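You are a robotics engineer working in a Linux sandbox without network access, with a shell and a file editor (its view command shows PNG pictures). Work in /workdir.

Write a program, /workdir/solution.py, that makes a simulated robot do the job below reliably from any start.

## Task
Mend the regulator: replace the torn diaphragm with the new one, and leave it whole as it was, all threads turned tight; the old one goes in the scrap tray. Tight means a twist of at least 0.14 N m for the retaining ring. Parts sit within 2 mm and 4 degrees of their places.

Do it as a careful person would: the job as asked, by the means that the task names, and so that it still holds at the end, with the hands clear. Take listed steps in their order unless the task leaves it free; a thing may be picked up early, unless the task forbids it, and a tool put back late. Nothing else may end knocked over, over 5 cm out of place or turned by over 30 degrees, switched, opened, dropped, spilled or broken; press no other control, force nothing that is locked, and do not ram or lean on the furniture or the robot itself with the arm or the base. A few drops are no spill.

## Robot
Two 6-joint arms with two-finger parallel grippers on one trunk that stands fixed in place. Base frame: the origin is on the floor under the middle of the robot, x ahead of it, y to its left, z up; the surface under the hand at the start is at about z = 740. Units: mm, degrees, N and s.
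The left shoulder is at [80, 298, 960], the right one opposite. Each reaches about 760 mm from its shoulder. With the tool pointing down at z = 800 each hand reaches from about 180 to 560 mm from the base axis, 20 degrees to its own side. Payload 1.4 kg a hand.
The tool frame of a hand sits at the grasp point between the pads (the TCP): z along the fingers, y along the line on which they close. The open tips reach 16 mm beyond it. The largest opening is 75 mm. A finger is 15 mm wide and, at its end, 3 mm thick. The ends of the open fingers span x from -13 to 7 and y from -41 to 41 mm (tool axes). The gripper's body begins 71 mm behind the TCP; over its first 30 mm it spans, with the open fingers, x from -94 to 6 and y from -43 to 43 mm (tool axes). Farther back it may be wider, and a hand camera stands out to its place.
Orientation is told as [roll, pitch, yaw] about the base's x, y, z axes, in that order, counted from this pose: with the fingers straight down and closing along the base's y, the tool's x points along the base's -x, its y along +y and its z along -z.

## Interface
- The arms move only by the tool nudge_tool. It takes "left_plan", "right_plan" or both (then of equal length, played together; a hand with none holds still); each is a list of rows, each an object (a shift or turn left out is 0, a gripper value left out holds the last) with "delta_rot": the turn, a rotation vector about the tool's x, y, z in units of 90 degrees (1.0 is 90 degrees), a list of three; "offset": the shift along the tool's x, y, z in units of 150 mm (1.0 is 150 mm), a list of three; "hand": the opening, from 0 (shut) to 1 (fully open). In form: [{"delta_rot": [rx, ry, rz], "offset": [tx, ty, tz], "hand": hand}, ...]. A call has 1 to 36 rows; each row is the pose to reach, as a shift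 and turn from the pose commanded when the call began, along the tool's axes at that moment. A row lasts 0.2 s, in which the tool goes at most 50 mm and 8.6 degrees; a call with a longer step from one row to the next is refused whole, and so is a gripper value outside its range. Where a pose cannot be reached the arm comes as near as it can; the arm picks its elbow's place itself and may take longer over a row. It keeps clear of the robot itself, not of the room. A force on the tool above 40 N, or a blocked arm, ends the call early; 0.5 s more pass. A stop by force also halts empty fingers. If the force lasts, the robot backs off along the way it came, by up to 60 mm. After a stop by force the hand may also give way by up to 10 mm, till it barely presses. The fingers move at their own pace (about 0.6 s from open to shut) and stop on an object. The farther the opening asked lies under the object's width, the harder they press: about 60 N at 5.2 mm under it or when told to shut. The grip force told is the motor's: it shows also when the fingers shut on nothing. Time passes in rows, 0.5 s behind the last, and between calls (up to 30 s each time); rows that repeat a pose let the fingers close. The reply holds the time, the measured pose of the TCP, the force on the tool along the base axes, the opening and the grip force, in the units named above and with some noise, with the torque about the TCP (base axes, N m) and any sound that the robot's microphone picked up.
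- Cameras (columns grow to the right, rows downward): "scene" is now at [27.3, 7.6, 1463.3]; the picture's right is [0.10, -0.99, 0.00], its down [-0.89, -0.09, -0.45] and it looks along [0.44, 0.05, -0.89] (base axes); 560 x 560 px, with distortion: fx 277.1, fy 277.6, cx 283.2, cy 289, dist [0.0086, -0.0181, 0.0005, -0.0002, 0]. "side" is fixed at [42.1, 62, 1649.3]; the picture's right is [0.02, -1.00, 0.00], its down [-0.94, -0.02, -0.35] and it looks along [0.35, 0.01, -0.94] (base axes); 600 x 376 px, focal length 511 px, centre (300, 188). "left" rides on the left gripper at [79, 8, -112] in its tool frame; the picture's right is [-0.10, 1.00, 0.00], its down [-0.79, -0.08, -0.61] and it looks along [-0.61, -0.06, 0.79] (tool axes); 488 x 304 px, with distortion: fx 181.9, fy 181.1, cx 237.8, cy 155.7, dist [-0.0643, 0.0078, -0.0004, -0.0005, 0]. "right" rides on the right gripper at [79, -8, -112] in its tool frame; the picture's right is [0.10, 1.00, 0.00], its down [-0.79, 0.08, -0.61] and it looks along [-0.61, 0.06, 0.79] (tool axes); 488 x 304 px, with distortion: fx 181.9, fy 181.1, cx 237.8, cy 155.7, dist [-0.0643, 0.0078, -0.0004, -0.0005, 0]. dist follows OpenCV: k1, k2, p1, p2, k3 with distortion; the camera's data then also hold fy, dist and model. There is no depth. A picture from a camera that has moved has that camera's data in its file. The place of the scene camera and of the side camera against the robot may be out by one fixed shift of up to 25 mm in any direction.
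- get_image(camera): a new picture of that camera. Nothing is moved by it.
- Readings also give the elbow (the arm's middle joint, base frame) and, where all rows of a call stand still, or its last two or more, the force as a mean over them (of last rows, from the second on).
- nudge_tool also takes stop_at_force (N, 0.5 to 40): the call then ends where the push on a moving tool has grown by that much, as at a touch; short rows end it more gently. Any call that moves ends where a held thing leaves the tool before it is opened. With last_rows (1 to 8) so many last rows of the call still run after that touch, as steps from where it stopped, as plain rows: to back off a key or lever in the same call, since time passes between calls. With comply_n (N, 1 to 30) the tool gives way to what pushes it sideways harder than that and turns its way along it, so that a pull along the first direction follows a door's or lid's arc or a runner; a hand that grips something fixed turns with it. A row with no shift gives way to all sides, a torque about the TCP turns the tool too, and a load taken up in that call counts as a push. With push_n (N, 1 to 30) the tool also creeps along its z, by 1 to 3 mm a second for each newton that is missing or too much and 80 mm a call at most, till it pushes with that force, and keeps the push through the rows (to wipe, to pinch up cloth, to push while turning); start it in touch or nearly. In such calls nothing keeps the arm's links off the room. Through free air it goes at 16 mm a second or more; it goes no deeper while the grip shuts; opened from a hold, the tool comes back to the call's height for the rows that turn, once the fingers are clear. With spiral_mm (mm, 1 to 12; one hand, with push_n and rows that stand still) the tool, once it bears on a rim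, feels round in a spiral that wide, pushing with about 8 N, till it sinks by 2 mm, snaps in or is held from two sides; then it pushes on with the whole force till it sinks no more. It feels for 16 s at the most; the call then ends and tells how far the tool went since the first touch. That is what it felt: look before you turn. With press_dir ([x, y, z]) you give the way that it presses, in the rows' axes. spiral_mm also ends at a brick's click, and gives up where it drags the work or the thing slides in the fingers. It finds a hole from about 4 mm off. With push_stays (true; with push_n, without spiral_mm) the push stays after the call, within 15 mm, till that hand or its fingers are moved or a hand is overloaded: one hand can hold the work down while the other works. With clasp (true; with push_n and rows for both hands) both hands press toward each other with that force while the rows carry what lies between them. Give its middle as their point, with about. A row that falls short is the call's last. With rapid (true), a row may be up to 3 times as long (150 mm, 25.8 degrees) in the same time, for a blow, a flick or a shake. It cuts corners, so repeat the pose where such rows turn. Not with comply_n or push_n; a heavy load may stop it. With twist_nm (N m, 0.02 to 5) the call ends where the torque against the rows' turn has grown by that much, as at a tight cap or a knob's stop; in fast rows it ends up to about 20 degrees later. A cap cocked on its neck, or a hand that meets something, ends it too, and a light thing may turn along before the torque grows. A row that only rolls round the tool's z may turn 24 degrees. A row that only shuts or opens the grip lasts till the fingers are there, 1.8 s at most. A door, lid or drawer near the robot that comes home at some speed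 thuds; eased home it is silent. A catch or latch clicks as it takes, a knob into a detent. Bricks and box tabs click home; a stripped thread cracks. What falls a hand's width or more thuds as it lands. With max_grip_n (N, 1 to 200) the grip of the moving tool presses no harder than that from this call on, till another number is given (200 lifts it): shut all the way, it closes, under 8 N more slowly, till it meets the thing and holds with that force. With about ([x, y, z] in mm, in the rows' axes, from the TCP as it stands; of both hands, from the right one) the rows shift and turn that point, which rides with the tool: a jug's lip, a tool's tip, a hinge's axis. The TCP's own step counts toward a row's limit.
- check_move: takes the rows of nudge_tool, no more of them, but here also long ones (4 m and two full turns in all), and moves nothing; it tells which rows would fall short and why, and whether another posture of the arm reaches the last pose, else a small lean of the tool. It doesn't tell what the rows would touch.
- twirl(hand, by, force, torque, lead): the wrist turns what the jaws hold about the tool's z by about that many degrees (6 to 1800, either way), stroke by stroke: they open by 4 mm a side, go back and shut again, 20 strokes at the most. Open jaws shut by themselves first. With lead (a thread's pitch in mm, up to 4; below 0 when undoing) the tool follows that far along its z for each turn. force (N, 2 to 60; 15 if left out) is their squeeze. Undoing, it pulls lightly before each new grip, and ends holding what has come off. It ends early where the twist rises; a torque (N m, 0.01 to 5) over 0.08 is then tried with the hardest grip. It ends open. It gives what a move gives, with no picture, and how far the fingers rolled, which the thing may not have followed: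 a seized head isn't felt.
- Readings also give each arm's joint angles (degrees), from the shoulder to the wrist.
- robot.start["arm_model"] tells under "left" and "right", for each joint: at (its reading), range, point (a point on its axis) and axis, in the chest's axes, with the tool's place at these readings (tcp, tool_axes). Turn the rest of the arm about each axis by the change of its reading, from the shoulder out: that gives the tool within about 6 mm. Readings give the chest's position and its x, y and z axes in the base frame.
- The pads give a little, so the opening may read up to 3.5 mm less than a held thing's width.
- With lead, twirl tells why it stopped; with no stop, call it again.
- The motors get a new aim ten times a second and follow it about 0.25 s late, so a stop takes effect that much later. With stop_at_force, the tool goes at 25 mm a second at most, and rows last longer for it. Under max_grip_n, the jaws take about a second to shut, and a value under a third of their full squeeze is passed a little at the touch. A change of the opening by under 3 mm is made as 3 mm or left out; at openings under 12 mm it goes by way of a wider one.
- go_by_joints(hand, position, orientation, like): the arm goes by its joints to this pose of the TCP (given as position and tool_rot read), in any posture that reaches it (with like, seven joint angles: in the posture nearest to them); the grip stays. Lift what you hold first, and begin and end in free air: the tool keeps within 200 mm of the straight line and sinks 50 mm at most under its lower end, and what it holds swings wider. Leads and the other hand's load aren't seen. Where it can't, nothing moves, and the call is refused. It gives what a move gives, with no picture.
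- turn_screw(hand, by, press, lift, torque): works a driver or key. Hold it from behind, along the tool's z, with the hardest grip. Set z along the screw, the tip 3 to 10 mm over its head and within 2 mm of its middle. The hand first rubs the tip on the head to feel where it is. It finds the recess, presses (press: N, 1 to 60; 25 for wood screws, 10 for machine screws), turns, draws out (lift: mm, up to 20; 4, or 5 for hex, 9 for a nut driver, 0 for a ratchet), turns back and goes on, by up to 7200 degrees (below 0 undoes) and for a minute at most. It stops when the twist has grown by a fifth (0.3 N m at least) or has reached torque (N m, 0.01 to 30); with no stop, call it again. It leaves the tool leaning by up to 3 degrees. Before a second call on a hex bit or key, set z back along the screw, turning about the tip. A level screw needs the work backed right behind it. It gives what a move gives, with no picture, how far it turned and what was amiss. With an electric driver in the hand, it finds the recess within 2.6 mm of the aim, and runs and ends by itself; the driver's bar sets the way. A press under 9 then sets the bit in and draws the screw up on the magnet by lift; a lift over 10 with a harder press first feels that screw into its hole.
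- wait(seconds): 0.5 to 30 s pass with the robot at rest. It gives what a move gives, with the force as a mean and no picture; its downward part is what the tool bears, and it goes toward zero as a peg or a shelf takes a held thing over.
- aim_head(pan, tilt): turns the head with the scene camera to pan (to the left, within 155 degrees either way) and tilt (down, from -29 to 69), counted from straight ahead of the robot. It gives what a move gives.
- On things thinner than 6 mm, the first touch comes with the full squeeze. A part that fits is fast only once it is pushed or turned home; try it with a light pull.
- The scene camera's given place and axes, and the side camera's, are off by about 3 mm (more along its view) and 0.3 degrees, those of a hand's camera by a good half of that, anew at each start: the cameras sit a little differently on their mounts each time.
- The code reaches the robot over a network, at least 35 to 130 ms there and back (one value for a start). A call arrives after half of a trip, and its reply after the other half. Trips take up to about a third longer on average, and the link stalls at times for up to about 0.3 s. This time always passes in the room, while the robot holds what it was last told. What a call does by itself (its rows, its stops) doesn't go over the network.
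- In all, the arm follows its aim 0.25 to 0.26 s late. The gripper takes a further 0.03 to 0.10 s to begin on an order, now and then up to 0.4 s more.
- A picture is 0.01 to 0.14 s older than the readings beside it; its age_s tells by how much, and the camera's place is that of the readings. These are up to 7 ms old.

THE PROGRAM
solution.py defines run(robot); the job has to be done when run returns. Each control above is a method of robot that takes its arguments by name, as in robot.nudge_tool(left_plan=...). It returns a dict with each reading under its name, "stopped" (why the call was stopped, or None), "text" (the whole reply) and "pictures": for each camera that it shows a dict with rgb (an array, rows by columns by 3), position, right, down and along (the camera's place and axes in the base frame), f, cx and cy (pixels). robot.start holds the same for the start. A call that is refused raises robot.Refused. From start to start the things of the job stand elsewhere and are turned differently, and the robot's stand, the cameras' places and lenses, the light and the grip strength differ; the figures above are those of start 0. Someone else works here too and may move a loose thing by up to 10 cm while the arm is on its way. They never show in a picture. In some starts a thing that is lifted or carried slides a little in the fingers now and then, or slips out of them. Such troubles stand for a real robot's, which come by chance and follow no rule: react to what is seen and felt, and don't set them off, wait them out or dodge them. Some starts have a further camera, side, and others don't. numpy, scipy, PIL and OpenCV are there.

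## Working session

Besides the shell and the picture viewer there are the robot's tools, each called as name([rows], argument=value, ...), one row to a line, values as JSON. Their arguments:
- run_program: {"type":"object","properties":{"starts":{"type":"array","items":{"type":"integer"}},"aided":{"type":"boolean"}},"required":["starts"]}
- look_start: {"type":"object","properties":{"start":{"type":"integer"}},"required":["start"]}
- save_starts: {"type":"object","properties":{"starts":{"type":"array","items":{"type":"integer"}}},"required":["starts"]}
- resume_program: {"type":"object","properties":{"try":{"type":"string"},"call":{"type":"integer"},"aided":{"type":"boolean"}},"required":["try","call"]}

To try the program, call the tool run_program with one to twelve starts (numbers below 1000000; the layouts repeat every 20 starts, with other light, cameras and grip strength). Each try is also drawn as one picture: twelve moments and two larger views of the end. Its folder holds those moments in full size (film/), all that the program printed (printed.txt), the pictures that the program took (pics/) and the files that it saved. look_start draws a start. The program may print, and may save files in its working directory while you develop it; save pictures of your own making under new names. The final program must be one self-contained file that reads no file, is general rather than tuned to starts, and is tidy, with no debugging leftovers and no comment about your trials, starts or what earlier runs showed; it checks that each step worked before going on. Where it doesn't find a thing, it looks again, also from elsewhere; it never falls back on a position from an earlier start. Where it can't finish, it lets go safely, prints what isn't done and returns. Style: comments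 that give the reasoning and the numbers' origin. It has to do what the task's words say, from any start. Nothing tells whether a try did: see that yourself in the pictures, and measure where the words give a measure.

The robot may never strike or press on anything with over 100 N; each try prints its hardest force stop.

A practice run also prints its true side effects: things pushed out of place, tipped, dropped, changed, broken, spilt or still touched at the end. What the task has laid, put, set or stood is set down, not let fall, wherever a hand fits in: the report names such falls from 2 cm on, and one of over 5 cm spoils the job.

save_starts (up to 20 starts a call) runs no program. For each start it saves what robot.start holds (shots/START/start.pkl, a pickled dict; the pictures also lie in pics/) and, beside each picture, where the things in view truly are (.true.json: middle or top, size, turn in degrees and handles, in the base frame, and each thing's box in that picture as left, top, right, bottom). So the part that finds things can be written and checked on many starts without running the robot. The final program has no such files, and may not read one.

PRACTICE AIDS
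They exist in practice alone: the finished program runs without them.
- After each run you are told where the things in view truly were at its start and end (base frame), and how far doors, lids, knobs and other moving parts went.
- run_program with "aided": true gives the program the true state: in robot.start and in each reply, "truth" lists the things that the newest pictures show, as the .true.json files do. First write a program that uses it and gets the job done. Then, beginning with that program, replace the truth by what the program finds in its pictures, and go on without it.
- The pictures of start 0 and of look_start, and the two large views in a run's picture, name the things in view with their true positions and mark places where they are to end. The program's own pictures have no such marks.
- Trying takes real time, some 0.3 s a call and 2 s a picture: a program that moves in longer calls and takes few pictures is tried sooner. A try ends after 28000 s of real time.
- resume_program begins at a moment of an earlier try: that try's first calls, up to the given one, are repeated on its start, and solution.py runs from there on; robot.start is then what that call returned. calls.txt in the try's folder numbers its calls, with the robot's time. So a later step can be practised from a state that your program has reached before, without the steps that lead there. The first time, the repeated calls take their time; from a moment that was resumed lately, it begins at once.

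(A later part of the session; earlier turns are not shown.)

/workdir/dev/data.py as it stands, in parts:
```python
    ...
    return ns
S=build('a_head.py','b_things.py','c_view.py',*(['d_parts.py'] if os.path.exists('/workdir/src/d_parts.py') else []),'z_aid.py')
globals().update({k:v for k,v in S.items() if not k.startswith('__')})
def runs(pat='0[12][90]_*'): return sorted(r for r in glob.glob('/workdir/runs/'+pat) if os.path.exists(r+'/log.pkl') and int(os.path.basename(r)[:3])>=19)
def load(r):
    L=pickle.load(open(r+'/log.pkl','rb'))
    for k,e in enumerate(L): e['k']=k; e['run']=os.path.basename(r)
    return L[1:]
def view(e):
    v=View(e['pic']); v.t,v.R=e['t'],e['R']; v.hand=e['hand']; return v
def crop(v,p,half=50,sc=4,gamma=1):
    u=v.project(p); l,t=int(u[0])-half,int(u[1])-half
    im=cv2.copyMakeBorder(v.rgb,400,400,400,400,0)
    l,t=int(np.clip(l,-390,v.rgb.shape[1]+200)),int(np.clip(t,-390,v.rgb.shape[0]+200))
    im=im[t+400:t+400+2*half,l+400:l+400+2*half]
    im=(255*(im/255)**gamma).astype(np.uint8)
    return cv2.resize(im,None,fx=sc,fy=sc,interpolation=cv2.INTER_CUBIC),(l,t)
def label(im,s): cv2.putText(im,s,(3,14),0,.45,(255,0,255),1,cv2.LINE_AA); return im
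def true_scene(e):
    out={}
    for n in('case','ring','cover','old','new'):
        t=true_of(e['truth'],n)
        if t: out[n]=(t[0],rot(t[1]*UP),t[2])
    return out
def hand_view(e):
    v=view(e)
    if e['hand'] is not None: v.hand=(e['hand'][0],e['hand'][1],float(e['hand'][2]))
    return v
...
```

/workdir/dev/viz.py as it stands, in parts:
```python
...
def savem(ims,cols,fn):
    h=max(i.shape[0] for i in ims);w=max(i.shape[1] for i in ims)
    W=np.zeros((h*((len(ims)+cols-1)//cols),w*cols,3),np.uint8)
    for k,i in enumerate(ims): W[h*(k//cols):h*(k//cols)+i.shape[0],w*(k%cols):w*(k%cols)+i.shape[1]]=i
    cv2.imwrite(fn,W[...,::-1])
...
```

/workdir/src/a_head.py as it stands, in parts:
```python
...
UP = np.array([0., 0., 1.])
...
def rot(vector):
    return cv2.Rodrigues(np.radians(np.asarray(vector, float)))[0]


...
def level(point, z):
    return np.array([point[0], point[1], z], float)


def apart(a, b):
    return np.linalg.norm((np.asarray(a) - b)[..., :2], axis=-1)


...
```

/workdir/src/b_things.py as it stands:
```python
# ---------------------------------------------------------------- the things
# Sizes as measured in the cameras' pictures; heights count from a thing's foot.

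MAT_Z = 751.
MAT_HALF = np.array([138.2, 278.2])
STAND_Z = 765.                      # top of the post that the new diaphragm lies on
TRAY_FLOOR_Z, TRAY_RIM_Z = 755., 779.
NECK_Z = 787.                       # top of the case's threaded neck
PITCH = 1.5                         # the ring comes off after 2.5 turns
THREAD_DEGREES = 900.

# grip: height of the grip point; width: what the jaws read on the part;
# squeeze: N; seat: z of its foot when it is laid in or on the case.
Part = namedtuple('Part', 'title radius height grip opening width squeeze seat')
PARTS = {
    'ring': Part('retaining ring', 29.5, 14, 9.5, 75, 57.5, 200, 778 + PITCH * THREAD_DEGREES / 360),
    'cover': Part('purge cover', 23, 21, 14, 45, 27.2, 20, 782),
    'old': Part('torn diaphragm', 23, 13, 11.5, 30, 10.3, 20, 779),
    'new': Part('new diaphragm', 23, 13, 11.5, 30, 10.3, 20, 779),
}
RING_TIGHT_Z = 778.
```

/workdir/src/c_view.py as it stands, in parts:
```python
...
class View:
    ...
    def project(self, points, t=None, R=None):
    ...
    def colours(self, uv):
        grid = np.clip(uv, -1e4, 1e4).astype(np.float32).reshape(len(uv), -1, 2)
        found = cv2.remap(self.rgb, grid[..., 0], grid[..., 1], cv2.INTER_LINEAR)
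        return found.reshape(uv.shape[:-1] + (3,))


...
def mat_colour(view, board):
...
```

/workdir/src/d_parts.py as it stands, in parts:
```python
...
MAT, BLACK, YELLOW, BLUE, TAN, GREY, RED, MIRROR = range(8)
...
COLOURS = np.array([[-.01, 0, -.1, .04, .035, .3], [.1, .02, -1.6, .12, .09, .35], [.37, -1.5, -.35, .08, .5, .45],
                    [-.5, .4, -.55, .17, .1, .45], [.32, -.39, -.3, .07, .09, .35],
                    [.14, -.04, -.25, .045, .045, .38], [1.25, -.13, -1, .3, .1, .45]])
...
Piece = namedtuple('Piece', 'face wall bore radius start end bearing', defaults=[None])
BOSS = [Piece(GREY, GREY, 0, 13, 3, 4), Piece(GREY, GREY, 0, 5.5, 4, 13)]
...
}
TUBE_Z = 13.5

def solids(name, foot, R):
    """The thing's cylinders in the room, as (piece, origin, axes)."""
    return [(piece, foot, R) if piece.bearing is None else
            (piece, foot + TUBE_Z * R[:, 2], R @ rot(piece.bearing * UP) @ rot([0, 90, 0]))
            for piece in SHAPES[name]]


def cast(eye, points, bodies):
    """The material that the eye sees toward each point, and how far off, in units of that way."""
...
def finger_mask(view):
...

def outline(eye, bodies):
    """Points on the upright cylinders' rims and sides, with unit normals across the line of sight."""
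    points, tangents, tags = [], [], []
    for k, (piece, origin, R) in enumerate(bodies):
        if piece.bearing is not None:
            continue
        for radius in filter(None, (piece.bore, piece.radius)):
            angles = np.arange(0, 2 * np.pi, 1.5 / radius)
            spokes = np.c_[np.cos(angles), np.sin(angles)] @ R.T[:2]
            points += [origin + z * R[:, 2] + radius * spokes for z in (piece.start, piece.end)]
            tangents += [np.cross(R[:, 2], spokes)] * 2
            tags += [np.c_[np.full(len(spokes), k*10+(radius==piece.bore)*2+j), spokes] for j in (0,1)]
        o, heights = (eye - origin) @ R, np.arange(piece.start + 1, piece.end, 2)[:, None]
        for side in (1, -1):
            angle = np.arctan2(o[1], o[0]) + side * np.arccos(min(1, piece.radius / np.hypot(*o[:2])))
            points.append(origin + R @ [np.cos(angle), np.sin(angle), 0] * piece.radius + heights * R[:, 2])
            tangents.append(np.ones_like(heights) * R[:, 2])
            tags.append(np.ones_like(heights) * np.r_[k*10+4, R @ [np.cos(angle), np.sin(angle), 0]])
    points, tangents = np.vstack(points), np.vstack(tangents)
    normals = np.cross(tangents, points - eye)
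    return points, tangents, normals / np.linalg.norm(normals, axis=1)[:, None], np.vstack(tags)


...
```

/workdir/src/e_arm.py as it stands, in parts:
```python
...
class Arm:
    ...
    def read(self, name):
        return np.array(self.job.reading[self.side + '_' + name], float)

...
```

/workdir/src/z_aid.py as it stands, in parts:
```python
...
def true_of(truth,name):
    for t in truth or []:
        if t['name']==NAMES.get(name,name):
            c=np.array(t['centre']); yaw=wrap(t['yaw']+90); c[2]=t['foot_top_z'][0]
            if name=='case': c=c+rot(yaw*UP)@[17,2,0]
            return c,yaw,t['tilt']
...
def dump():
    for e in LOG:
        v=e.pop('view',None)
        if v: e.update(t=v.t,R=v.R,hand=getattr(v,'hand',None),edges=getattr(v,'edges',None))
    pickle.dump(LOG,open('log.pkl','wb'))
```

```bash
cd /workdir; python - <<'EOF'
import re
s=open('src/d_parts.py').read()
a=s.index('BOSS = '); b=s.index('TUBE_Z =')
s=s[:a]+'''BOSS = [Piece(GREY, GREY, 0, 13.2, 2.8, 3), Piece(GREY, GREY, 0, 5.8, 3, 12.8)]
SHAPES = {
    'ring': [Piece(GREY, MIRROR, 26.4, 29.3, 0, 11), Piece(GREY, MIRROR, 19.4, 29.3, 11, 13.1),
             Piece(GREY, GREY, 19.4, 27.5, 13.1, 14)],
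    'cover': [Piece(YELLOW, YELLOW, 0, 23.4, 2.6, 4), Piece(YELLOW, YELLOW, 0, 13.5, 4, 20.7)],
    'old': [Piece(TAN, TAN, 0, 23.2, 1.5, 2.9)] + BOSS,
    'new': [Piece(BLUE, BLUE, 0, 23.2, 1.5, 2.9)] + BOSS,
    'case': [Piece(BLACK, BLACK, 0, 28.9, 2.8, 25.3), Piece(BLACK, BLACK, 23.65, 25.8, 25.3, 35.4),
             Piece(BLACK, BLACK, 0, 14.5, 24, 63, 180), Piece(BLACK, BLACK, 0, 11, 24, 44, 90),
             Piece(MIRROR, MIRROR, 0, 9, 24, 48, -90)],
}
'''+s[b:]
open('src/d_parts.py','w').write(s)
EOF
cat > tmp/rel.py <<'EOF'
import sys; sys.path.insert(0,'/workdir/dev')
from data import *
out=pickle.load(open('tmp/geo.pkl','rb'))
def loc(o,d): w=o['way']; return np.array([d@w,d@np.cross(UP,w),d[2]])
for n in('new','cover','ring'):
    E=[]
    for o in out:
        if o['held']==n and o['n']==n:
            c=[p for p in out if (p['run'],p['k'],p['n'])==(o['run'],o['k'],'case')]
            if c: E.append(np.r_[loc(o,o['fit']-o['true']-c[0]['fit']+c[0]['true']),loc(o,o['fit']-o['true']),loc(o,c[0]['fit']-c[0]['true']),np.sqrt(o['C'][2,2]),np.sqrt(c[0]['C'][2,2])])
    E=np.array(E); print(n,len(E),'\n mean',E.mean(0),'\n sd  ',E.std(0))
    if len(sys.argv)>1: print(E)
for n in('new','old','cover','ring','case'):
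    E=np.array([loc(o,o['fit']-o['true']) for o in out if o['n']==n and not o['held']]); print(n,len(E),E.mean(0),E.std(0),abs(E).max(0))
EOF
python tmp/geo.py; python tmp/geo2.py; python tmp/rel.py; for g in 1.6 2.2; do echo gamma $g; python tmp/geo.py $g; python tmp/rel.py; done
```

```text
['case'] 266 pose sd [0.46 0.63 0.3 ] mean [-0.08 -0.08 -0.  ]
   piece 0 out-bot n 7203 r 28.90 -> 28.35 (0.03)  z 2.80 -> 2.66 (0.12)  mad 0.19 out 0.07
   piece 0 out-top n 3804 r 28.90 -> 28.97 (0.02)  z 25.30 -> 25.20 (0.11)  mad 0.17 out 0.04
   piece 0 side n 2503 r 28.90 -> 28.86 (0.02)  z 2.80 -> 2.80 (2.00)  mad 0.29 out 0.06
   piece 1 out-bot n 282 r 25.80 -> 26.17 (0.08)  z 25.30 -> 24.58 (0.20)  mad 0.74 out 0.39
   piece 1 out-top n 3423 r 25.80 -> 25.82 (0.04)  z 35.40 -> 35.47 (0.10)  mad 0.18 out 0.16
   piece 1 in-bot n 251 r 23.65 -> 23.58 (0.08)  z 25.30 -> 26.07 (0.30)  mad 0.71 out 0.36
   piece 1 in-top n 4316 r 23.65 -> 23.68 (0.03)  z 35.40 -> 34.93 (0.11)  mad 0.20 out 0.04
['ring'] 171 pose sd [0.52 0.9  0.58] mean [-0.01 -0.19  0.01]
   piece 0 out-bot n 4686 r 29.30 -> 29.47 (0.04)  z 0.00 -> 0.23 (0.13)  mad 0.15 out 0.05
   piece 0 out-top n 607 r 29.30 -> 29.35 (0.05)  z 11.00 -> 11.99 (1.20)  mad 0.55 out 0.31
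   piece 0 in-bot n 164 r 26.40 -> 26.51 (0.09)  z 0.00 -> 0.24 (0.22)  mad 0.54 out 0.28
   piece 1 out-bot n 607 r 29.30 -> 29.35 (0.05)  z 11.00 -> 11.99 (1.20)  mad 0.55 out 0.31
   piece 1 out-top n 17708 r 29.30 -> 29.34 (0.02)  z 13.10 -> 12.95 (0.10)  mad 0.33 out 0.18
   piece 1 in-bot n 338 r 19.40 -> 19.34 (0.09)  z 11.00 -> 12.66 (1.43)  mad 0.35 out 0.12
   piece 1 in-top n 2807 r 19.40 -> 19.44 (0.03)  z 13.10 -> 14.16 (0.10)  mad 0.11 out 0.09
   piece 1 side n 262 r 29.30 -> 29.38 (0.07)  z 11.00 -> 11.00 (2.00)  mad 0.54 out 0.33
   piece 2 in-bot n 2807 r 19.40 -> 19.44 (0.03)  z 13.10 -> 14.16 (0.10)  mad 0.11 out 0.09
   piece 2 in-top n 6054 r 19.40 -> 19.37 (0.03)  z 14.00 -> 13.79 (0.10)  mad 0.20 out 0.03
['cover'] 141 pose sd [0.7  0.72 0.72] mean [ 0.09 -0.18  0.  ]
   piece 0 out-bot n 4507 r 23.40 -> 23.42 (0.03)  z 2.60 -> 2.94 (0.13)  mad 0.20 out 0.03
   piece 0 out-top n 3100 r 23.40 -> 23.51 (0.03)  z 4.00 -> 4.07 (0.13)  mad 0.18 out 0.04
   piece 0 side n 221 r 23.40 -> 23.45 (0.05)  z 2.60 -> 2.60 (2.00)  mad 0.24 out 0.00
   piece 1 out-top n 1899 r 13.50 -> 11.57 (0.10)  z 20.70 -> 22.50 (0.15)  mad 0.31 out 0.21
['new'] 87 pose sd [0.57 0.62 0.4 ] mean [ 0.08 -0.09  0.  ]
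   piece 0 out-bot n 2283 r 23.20 -> 23.20 (0.04)  z 1.50 -> 1.78 (0.16)  mad 0.30 out 0.18
   piece 0 out-top n 2687 r 23.20 -> 23.25 (0.04)  z 2.90 -> 2.89 (0.15)  mad 0.23 out 0.14
   piece 0 side n 120 r 23.20 -> 23.23 (0.08)  z 1.50 -> 1.50 (2.00)  mad 0.28 out 0.17
   piece 1 out-bot n 2552 r 13.20 -> 13.21 (0.02)  z 2.80 -> 2.99 (0.15)  mad 0.12 out 0.07
   piece 1 out-top n 2899 r 13.20 -> 13.23 (0.02)  z 3.00 -> 3.04 (0.14)  mad 0.12 out 0.07
   piece 2 out-top n 322 r 5.80 -> 6.22 (0.22)  z 12.80 -> 12.68 (0.31)  mad 0.16 out 0.06
['old'] 51 pose sd [0.5  0.93 0.54] mean [ 0.25 -0.22 -0.  ]
   piece 0 out-bot n 1071 r 23.20 -> 23.31 (0.05)  z 1.50 -> 1.93 (0.21)  mad 0.24 out 0.11
   piece 0 out-top n 2302 r 23.20 -> 23.27 (0.04)  z 2.90 -> 2.92 (0.19)  mad 0.18 out 0.07
   piece 1 out-bot n 1889 r 13.20 -> 13.24 (0.02)  z 2.80 -> 2.75 (0.19)  mad 0.12 out 0.04
   piece 1 out-top n 2326 r 13.20 -> 13.23 (0.02)  z 3.00 -> 2.72 (0.19)  mad 0.12 out 0.04
   piece 2 out-top n 306 r 5.80 -> 6.18 (0.25)  z 12.80 -> 12.36 (0.36)  mad 0.12 out 0.04
new 24 
 mean [ 0.21  0.2  -0.61  0.79 -0.01 -0.61  0.58 -0.21 -0.    0.87  0.65] 
 sd   [1.41 1.52 1.49 1.38 1.1  1.22 0.57 0.61 0.62 0.14 0.11]
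cover 28 
 mean [-0.9  -0.2  -0.01 -1.06 -0.22 -0.29 -0.17 -0.02 -0.28  0.44  0.65] 
 sd   [0.77 0.56 0.98 0.34 0.61 0.41 0.7  0.72 0.96 0.03 0.11]
ring 27 
 mean [-2.08 -0.03  2.83 -1.77 -0.25  2.79  0.31 -0.22 -0.05  0.27  0.72] 
 sd   [0.78 0.5  0.77 0.62 0.61 0.68 0.48 0.55 0.45 0.02 0.1 ]
new 36 [-0.18 -0.13  0.13] [0.46 0.49 0.5 ] [1.91 1.46 1.78]
old 40 [-0.5  -0.59  0.45] [0.92 0.62 0.92] [2.18 1.43 2.11]
cover 77 [ 0.49 -0.11  0.42] [1.1  0.72 1.42] [4.08 2.75 3.92]
ring 133 [ 0.22 -0.19 -0.39] [1.13 0.87 0.77] [4.13 4.34 3.28]
case 182 [ 0.37 -0.21 -0.24] [0.88 0.73 0.87] [2.48 2.17 4.09]
gamma 1.6
new 24 
 mean [ 1.07  0.54 -1.71  1.17  0.33 -0.99  0.1  -0.21  0.72  0.81  0.62] 
 sd   [1.5  1.64 1.76 1.37 1.23 1.49 0.53 0.6  0.63 0.14 0.11]
cover 28 
 mean [-0.66 -0.2  -0.49 -1.12 -0.21  0.   -0.47 -0.01  0.49  0.43  0.64] 
 sd   [0.57 0.61 0.88 0.36 0.65 0.44 0.63 0.73 0.86 0.02 0.11]
ring 27 
 mean [-1.47  0.    1.83 -1.48 -0.2   2.6  -0.02 -0.21  0.77  0.27  0.68] 
 sd   [0.69 0.5  0.81 0.66 0.62 0.85 0.41 0.57 0.43 0.02 0.08]
new 36 [ 0.68 -0.12 -0.87] [0.41 0.5  0.53] [1.51 1.48 1.93]
old 40 [ 0.45 -0.59 -0.86] [0.73 0.63 0.59] [1.95 1.44 2.54]
cover 77 [ 0.92 -0.06  0.09] [1.06 0.73 1.25] [4.08 2.95 4.45]
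ring 133 [ 0.22 -0.19 -0.5 ] [1.16 0.89 0.79] [4.27 4.26 3.48]
case 182 [ 0.11 -0.21  0.16] [0.87 0.71 0.9 ] [2.47 2.15 4.28]
gamma 2.2
new 24 
 mean [ 2.03  0.48 -2.72  1.73  0.28 -1.41 -0.3  -0.2   1.32  0.8   0.61] 
 sd   [1.35 1.62 1.63 1.16 1.23 1.27 0.51 0.6  0.65 0.14 0.12]
cover 28 
 mean [ 0.36 -0.02 -1.54 -0.33 -0.01 -0.32 -0.69  0.01  1.22  0.47  0.63] 
 sd   [1.77 0.67 1.65 1.76 0.6  1.48 0.69 0.75 0.84 0.07 0.09]
ring 27 
 mean [-1.    0.02  1.02 -1.33 -0.16  2.48 -0.33 -0.19  1.46  0.28  0.69] 
 sd   [0.76 0.53 0.95 0.78 0.64 1.03 0.41 0.58 0.47 0.03 0.08]
new 36 [ 1.31 -0.13 -1.6 ] [0.46 0.5  0.69] [2.5  1.49 2.8 ]
old 40 [ 1.14 -0.59 -1.79] [0.59 0.63 0.45] [2.27 1.44 2.95]
cover 79 [ 1.22 -0.03 -0.18] [1.25 0.82 1.24] [4.73 3.32 4.73]
ring 133 [ 0.32 -0.18 -0.62] [1.19 0.89 0.85] [4.64 4.22 3.78]
case 182 [-0.1  -0.22  0.51] [0.84 0.73 0.94] [2.3  2.15 3.13]
```

```bash
cd /workdir; cp src/d_parts.py tmp/d_edges.py; python - <<'EOF'
s=open('src/d_parts.py').read()
s=s[:s.index('def outline(')]
a=s.index('BOSS = '); b=s.index('TUBE_Z =')
s=s[:a]+'''BOSS = [Piece(GREY, GREY, 0, 13.2, 2.8, 3), Piece(GREY, GREY, 0, 5.8, 3, 12.8)]
SHAPES = {
    'ring': [Piece(GREY, MIRROR, 26.4, 29.3, 0, 11), Piece(GREY, MIRROR, 19.4, 29.1, 11, 13.6)],
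    'cover': [Piece(YELLOW, YELLOW, 0, 23.4, .5, 4), Piece(YELLOW, YELLOW, 0, 13.5, 4, 20.7)],
    'old': [Piece(TAN, TAN, 0, 23.2, .5, 2.9)] + BOSS,
    'new': [Piece(BLUE, BLUE, 0, 23.2, .5, 2.9)] + BOSS,
    'case': [Piece(BLACK, BLACK, 0, 28.9, 2.8, 25.3), Piece(BLACK, BLACK, 23.65, 25.8, 25.3, 35.4),
             Piece(BLACK, BLACK, 0, 14.5, 24, 63, 180), Piece(BLACK, BLACK, 0, 11, 24, 44, 90),
             Piece(MIRROR, MIRROR, 0, 9, 24, 48, -90)],
}
'''+s[b:]
s+='''def likeness(view, mat):
    """Per pixel and material, how much the pixel looks like it (0 to 1)."""
    log = np.log((cv2.GaussianBlur(view.rgb, (0, 0), .5) + 4) / (mat + 4)).astype(np.float32)
    tone = np.dstack([log[..., 0] - log[..., 1], log[..., 2] - log[..., 1], log[..., 1]])
    like = np.dstack([1 / (1 + (((tone - row[:3]) / row[3:]) ** 2).sum(2) / 4) ** 4 for row in COLOURS.astype(np.float32)])
    like /= like.sum(2, keepdims=True) + .003
    like = np.dstack([like, like[..., MAT] + .6 * (like[..., BLACK] + like[..., GREY])])
    like[finger_mask(view) > 0] = 0
    return like


def spread_over(view, centre, half, step):
    """A level grid of points round the centre, and the likenesses seen toward them."""
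    steps = np.arange(-round(half / step), round(half / step) + 1) * step
    points = centre + np.stack(np.meshgrid(steps, steps, 0, indexing='ij'), -1)[:, :, 0]
    uv = np.clip(view.project(points), -1e4, 1e4).astype(np.float32)
    return points, np.dstack([cv2.remap(view.like[..., k:k + 4], uv, None, cv2.INTER_LINEAR) for k in (0, 4)])


def refine(view, name, foot, R, others, free, half=None):
    """Nudge the pose (x, y, z, tilts, turn) by ever smaller steps while the match improves."""
    pieces = SHAPES[name]
    middle = foot + R[:, 2] * pieces[1].end / 2
    points, like = spread_over(view, middle, half or pieces[0].radius + 8 + pieces[1].end * .6, .9)
    points, like = points.reshape(-1, 3), like.reshape(-1, 8)
    seen = like.sum(1) > .2
    points, like = points[seen], like[seen]
    behind, depth = cast(view.t, points, others)
    index = np.arange(len(points))
    def score(change):
        material, own = cast(view.t, points, solids(name, foot + change[:3], rot(change[3:]) @ R))
        return like[index, np.where(own < depth, material, behind)].sum()
    change = np.zeros(6); best = score(change); n=0
    for size in (1, .5, .25, .12):
        moved = True
        while moved:
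            moved = False
            for step in np.r_[free, -free] * size:
                value = score(change + step); n+=1
                if value > best:
                    best, change, moved = value, change + step, True
    return foot + change[:3], rot(change[3:]) @ R, n
'''
open('src/d_parts.py','w').write(s)
EOF
cat > tmp/reg.py <<'EOF'
import sys; sys.path.insert(0,'/workdir/dev')
from data import *
out=[]; ims=[]
pal=np.array([(0,200,200),(60,60,60),(255,255,0),(0,80,255),(200,150,80),(255,255,255),(255,0,0),(0,0,0)])
for ri,run in enumerate(runs()):
  for e in load(run):
    if e['cam']=='scene' or e['edges']<80: continue
    if e['step'].startswith(('unscrew','turn the')) and e['k']%4: continue
    v=hand_view(e); v.like=likeness(v,mat_colour(v,e['board'])); sc=true_scene(e)
    for n,(f,R,t) in sc.items():
        if t>1 or apart(f,v.hand[0])>25: continue
        if n in e['stack'][:-1]: continue
        others=[b for m,(f2,R2,t2) in sc.items() if m!=n and apart(f,f2)<150 for b in solids(m,f2,R2)]
        r=refine(v,n,f,R,others,np.eye(6)[:2])
        way=level(f-v.t,0); way/=np.linalg.norm(way)
        out.append(dict(run=ri,k=e['k'],cam=e['cam'],n=n,held=e['held'],stack=e['stack'],true=f,fit=r[0],way=way,t=v.t,C=np.eye(3)))
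        if ri in(4,) and e['k'] in (8,12,21,22,23,24,25,27,28,33,37,38,39,40,41,44,45,46,48,49,50,51):
            ims.append(label(crop(v,r[0]+[0,0,12],50,2,.7)[0],'%s %d %s'%(n,e['k'],(r[0]-f).round(1))))
            rgb=v.rgb; v.rgb=(v.like[...,:7]@pal[:7]).astype(np.float32); ims.append(crop(v,r[0]+[0,0,12],50,2)[0]); v.rgb=rgb
pickle.dump(out,open('tmp/geo.pkl','wb')); savem(ims[:48],8,'tmp/m1.png')
EOF
time python tmp/reg.py; python tmp/rel.py
```

```text
new 24 
 mean [ 1.79 -0.28  0.    0.26 -0.63  0.   -1.54 -0.35  0.    1.    1.  ] 
 sd   [0.76 0.7  0.   0.63 0.94 0.   0.53 0.71 0.   0.   0.  ]
cover 28 
 mean [ 0.15 -0.11  0.   -0.92 -0.15  0.   -1.06 -0.04  0.    1.    1.  ] 
 sd   [0.82 0.5  0.   0.54 0.61 0.   0.58 0.64 0.   0.   0.  ]
ring 27 
 mean [ 1.82  0.03  0.    0.46 -0.14  0.   -1.36 -0.16  0.    1.    1.  ] 
 sd   [0.8  0.75 0.   0.63 0.95 0.   0.45 0.65 0.   0.   0.  ]
new 48 [ 0.01 -0.08  0.  ] [0.39 0.46 0.  ] [1.09 1.28 0.  ]
old 40 [ 0.01 -0.42  0.  ] [0.38 0.55 0.  ] [0.79 1.27 0.  ]
cover 85 [0.34 0.04 0.  ] [0.62 0.59 0.  ] [1.76 1.33 0.  ]
ring 133 [-0.3  -0.18  0.  ] [0.84 0.89 0.  ] [2.37 4.28 0.  ]
case 184 [-1.05 -0.18  0.  ] [0.63 0.67 0.  ] [2.7  2.05 0.  ]
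real	0m42.366s
user	0m42.200s
sys	0m0.327s
```

View /workdir/tmp/m1.png

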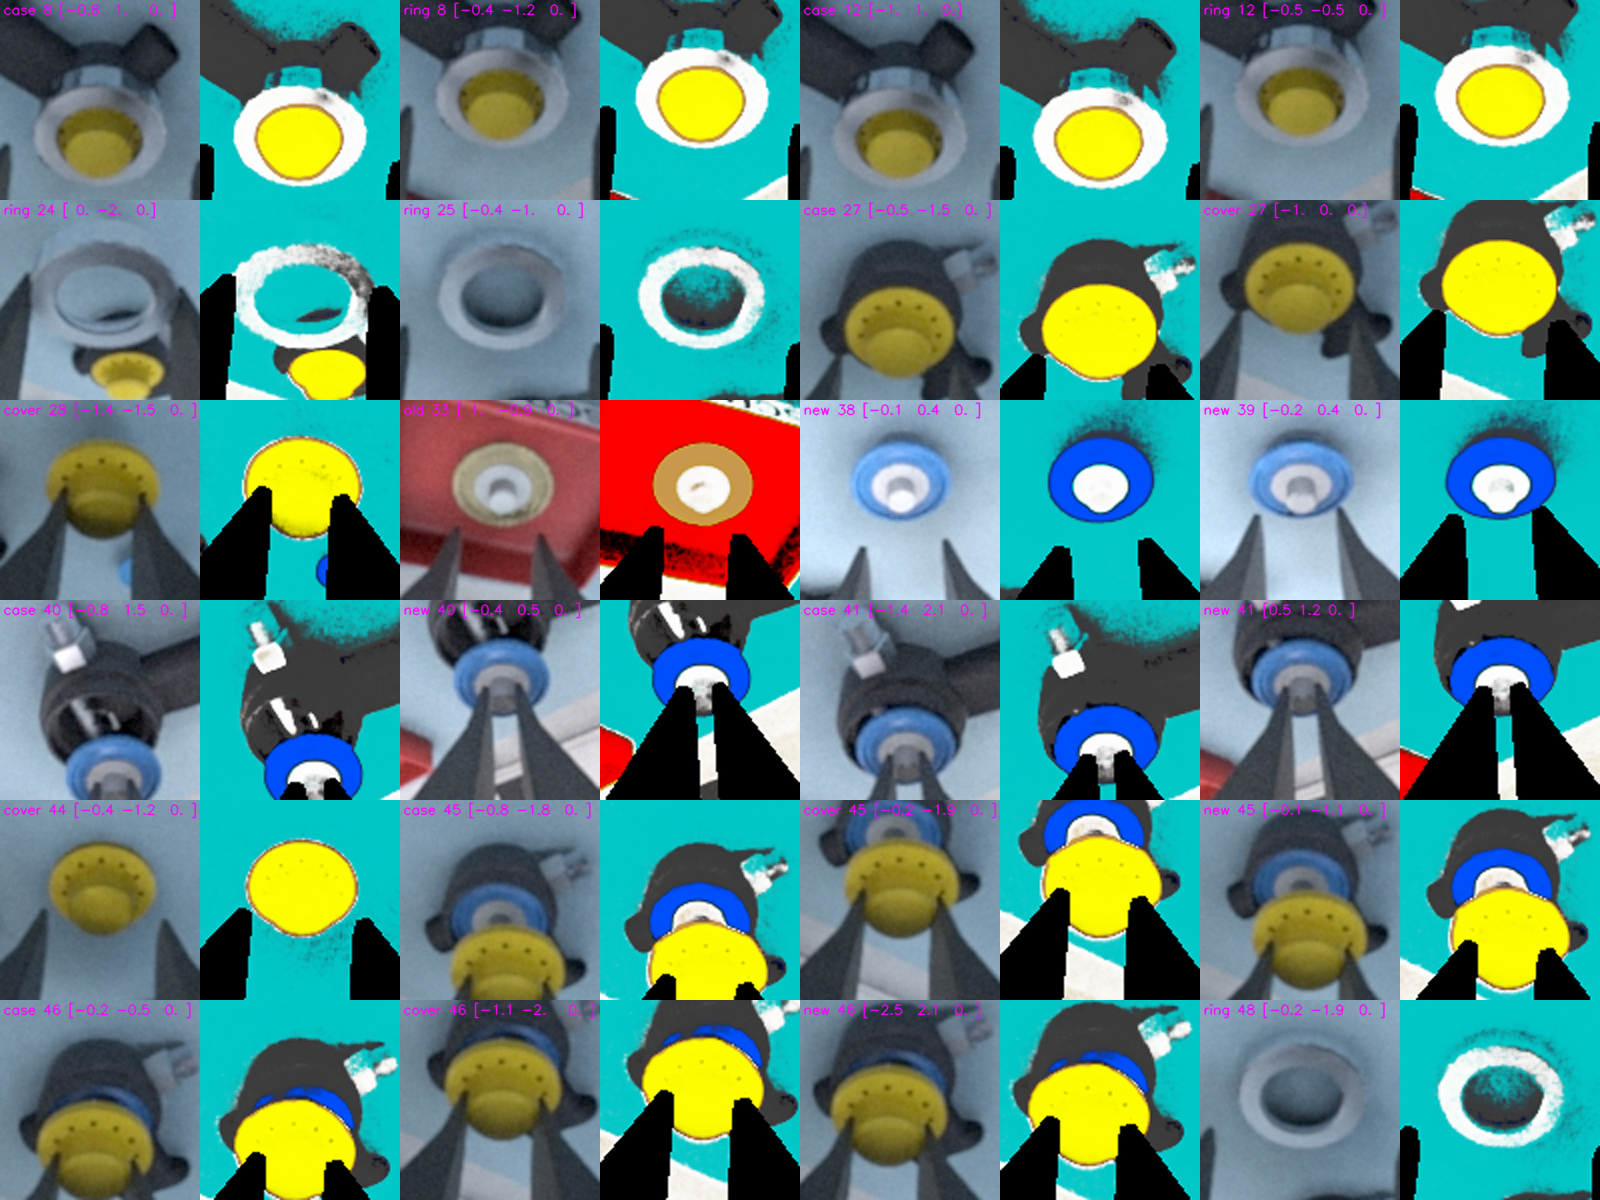

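```bash
cd /workdir; python - <<'EOF'
import sys; sys.path.insert(0,'/workdir/dev')
from data import *
ims=[]
for r in runs():
    e=load(r)[0]; v=view(e)
    P=np.stack(np.meshgrid(np.arange(720,80,-2.),np.arange(480,-480,-2.),MAT_Z,indexing='ij'),-1)[:,:,0]
    im=v.colours(v.project(P)).astype(np.uint8)
    b=e['board'] if e['board'] is not None else true_of(e['truth'],'regulator job board')[0][:2]
    cv2.rectangle(im,(int((480-b[1]-278)/2),int((720-b[0]-138)/2)),(int((480-b[1]+278)/2),int((720-b[0]+138)/2)),(255,0,255),1)
    ims.append(label(im,e['run']))
savem(ims,3,'tmp/m1.png')
EOF
```

```text
(no output)
```

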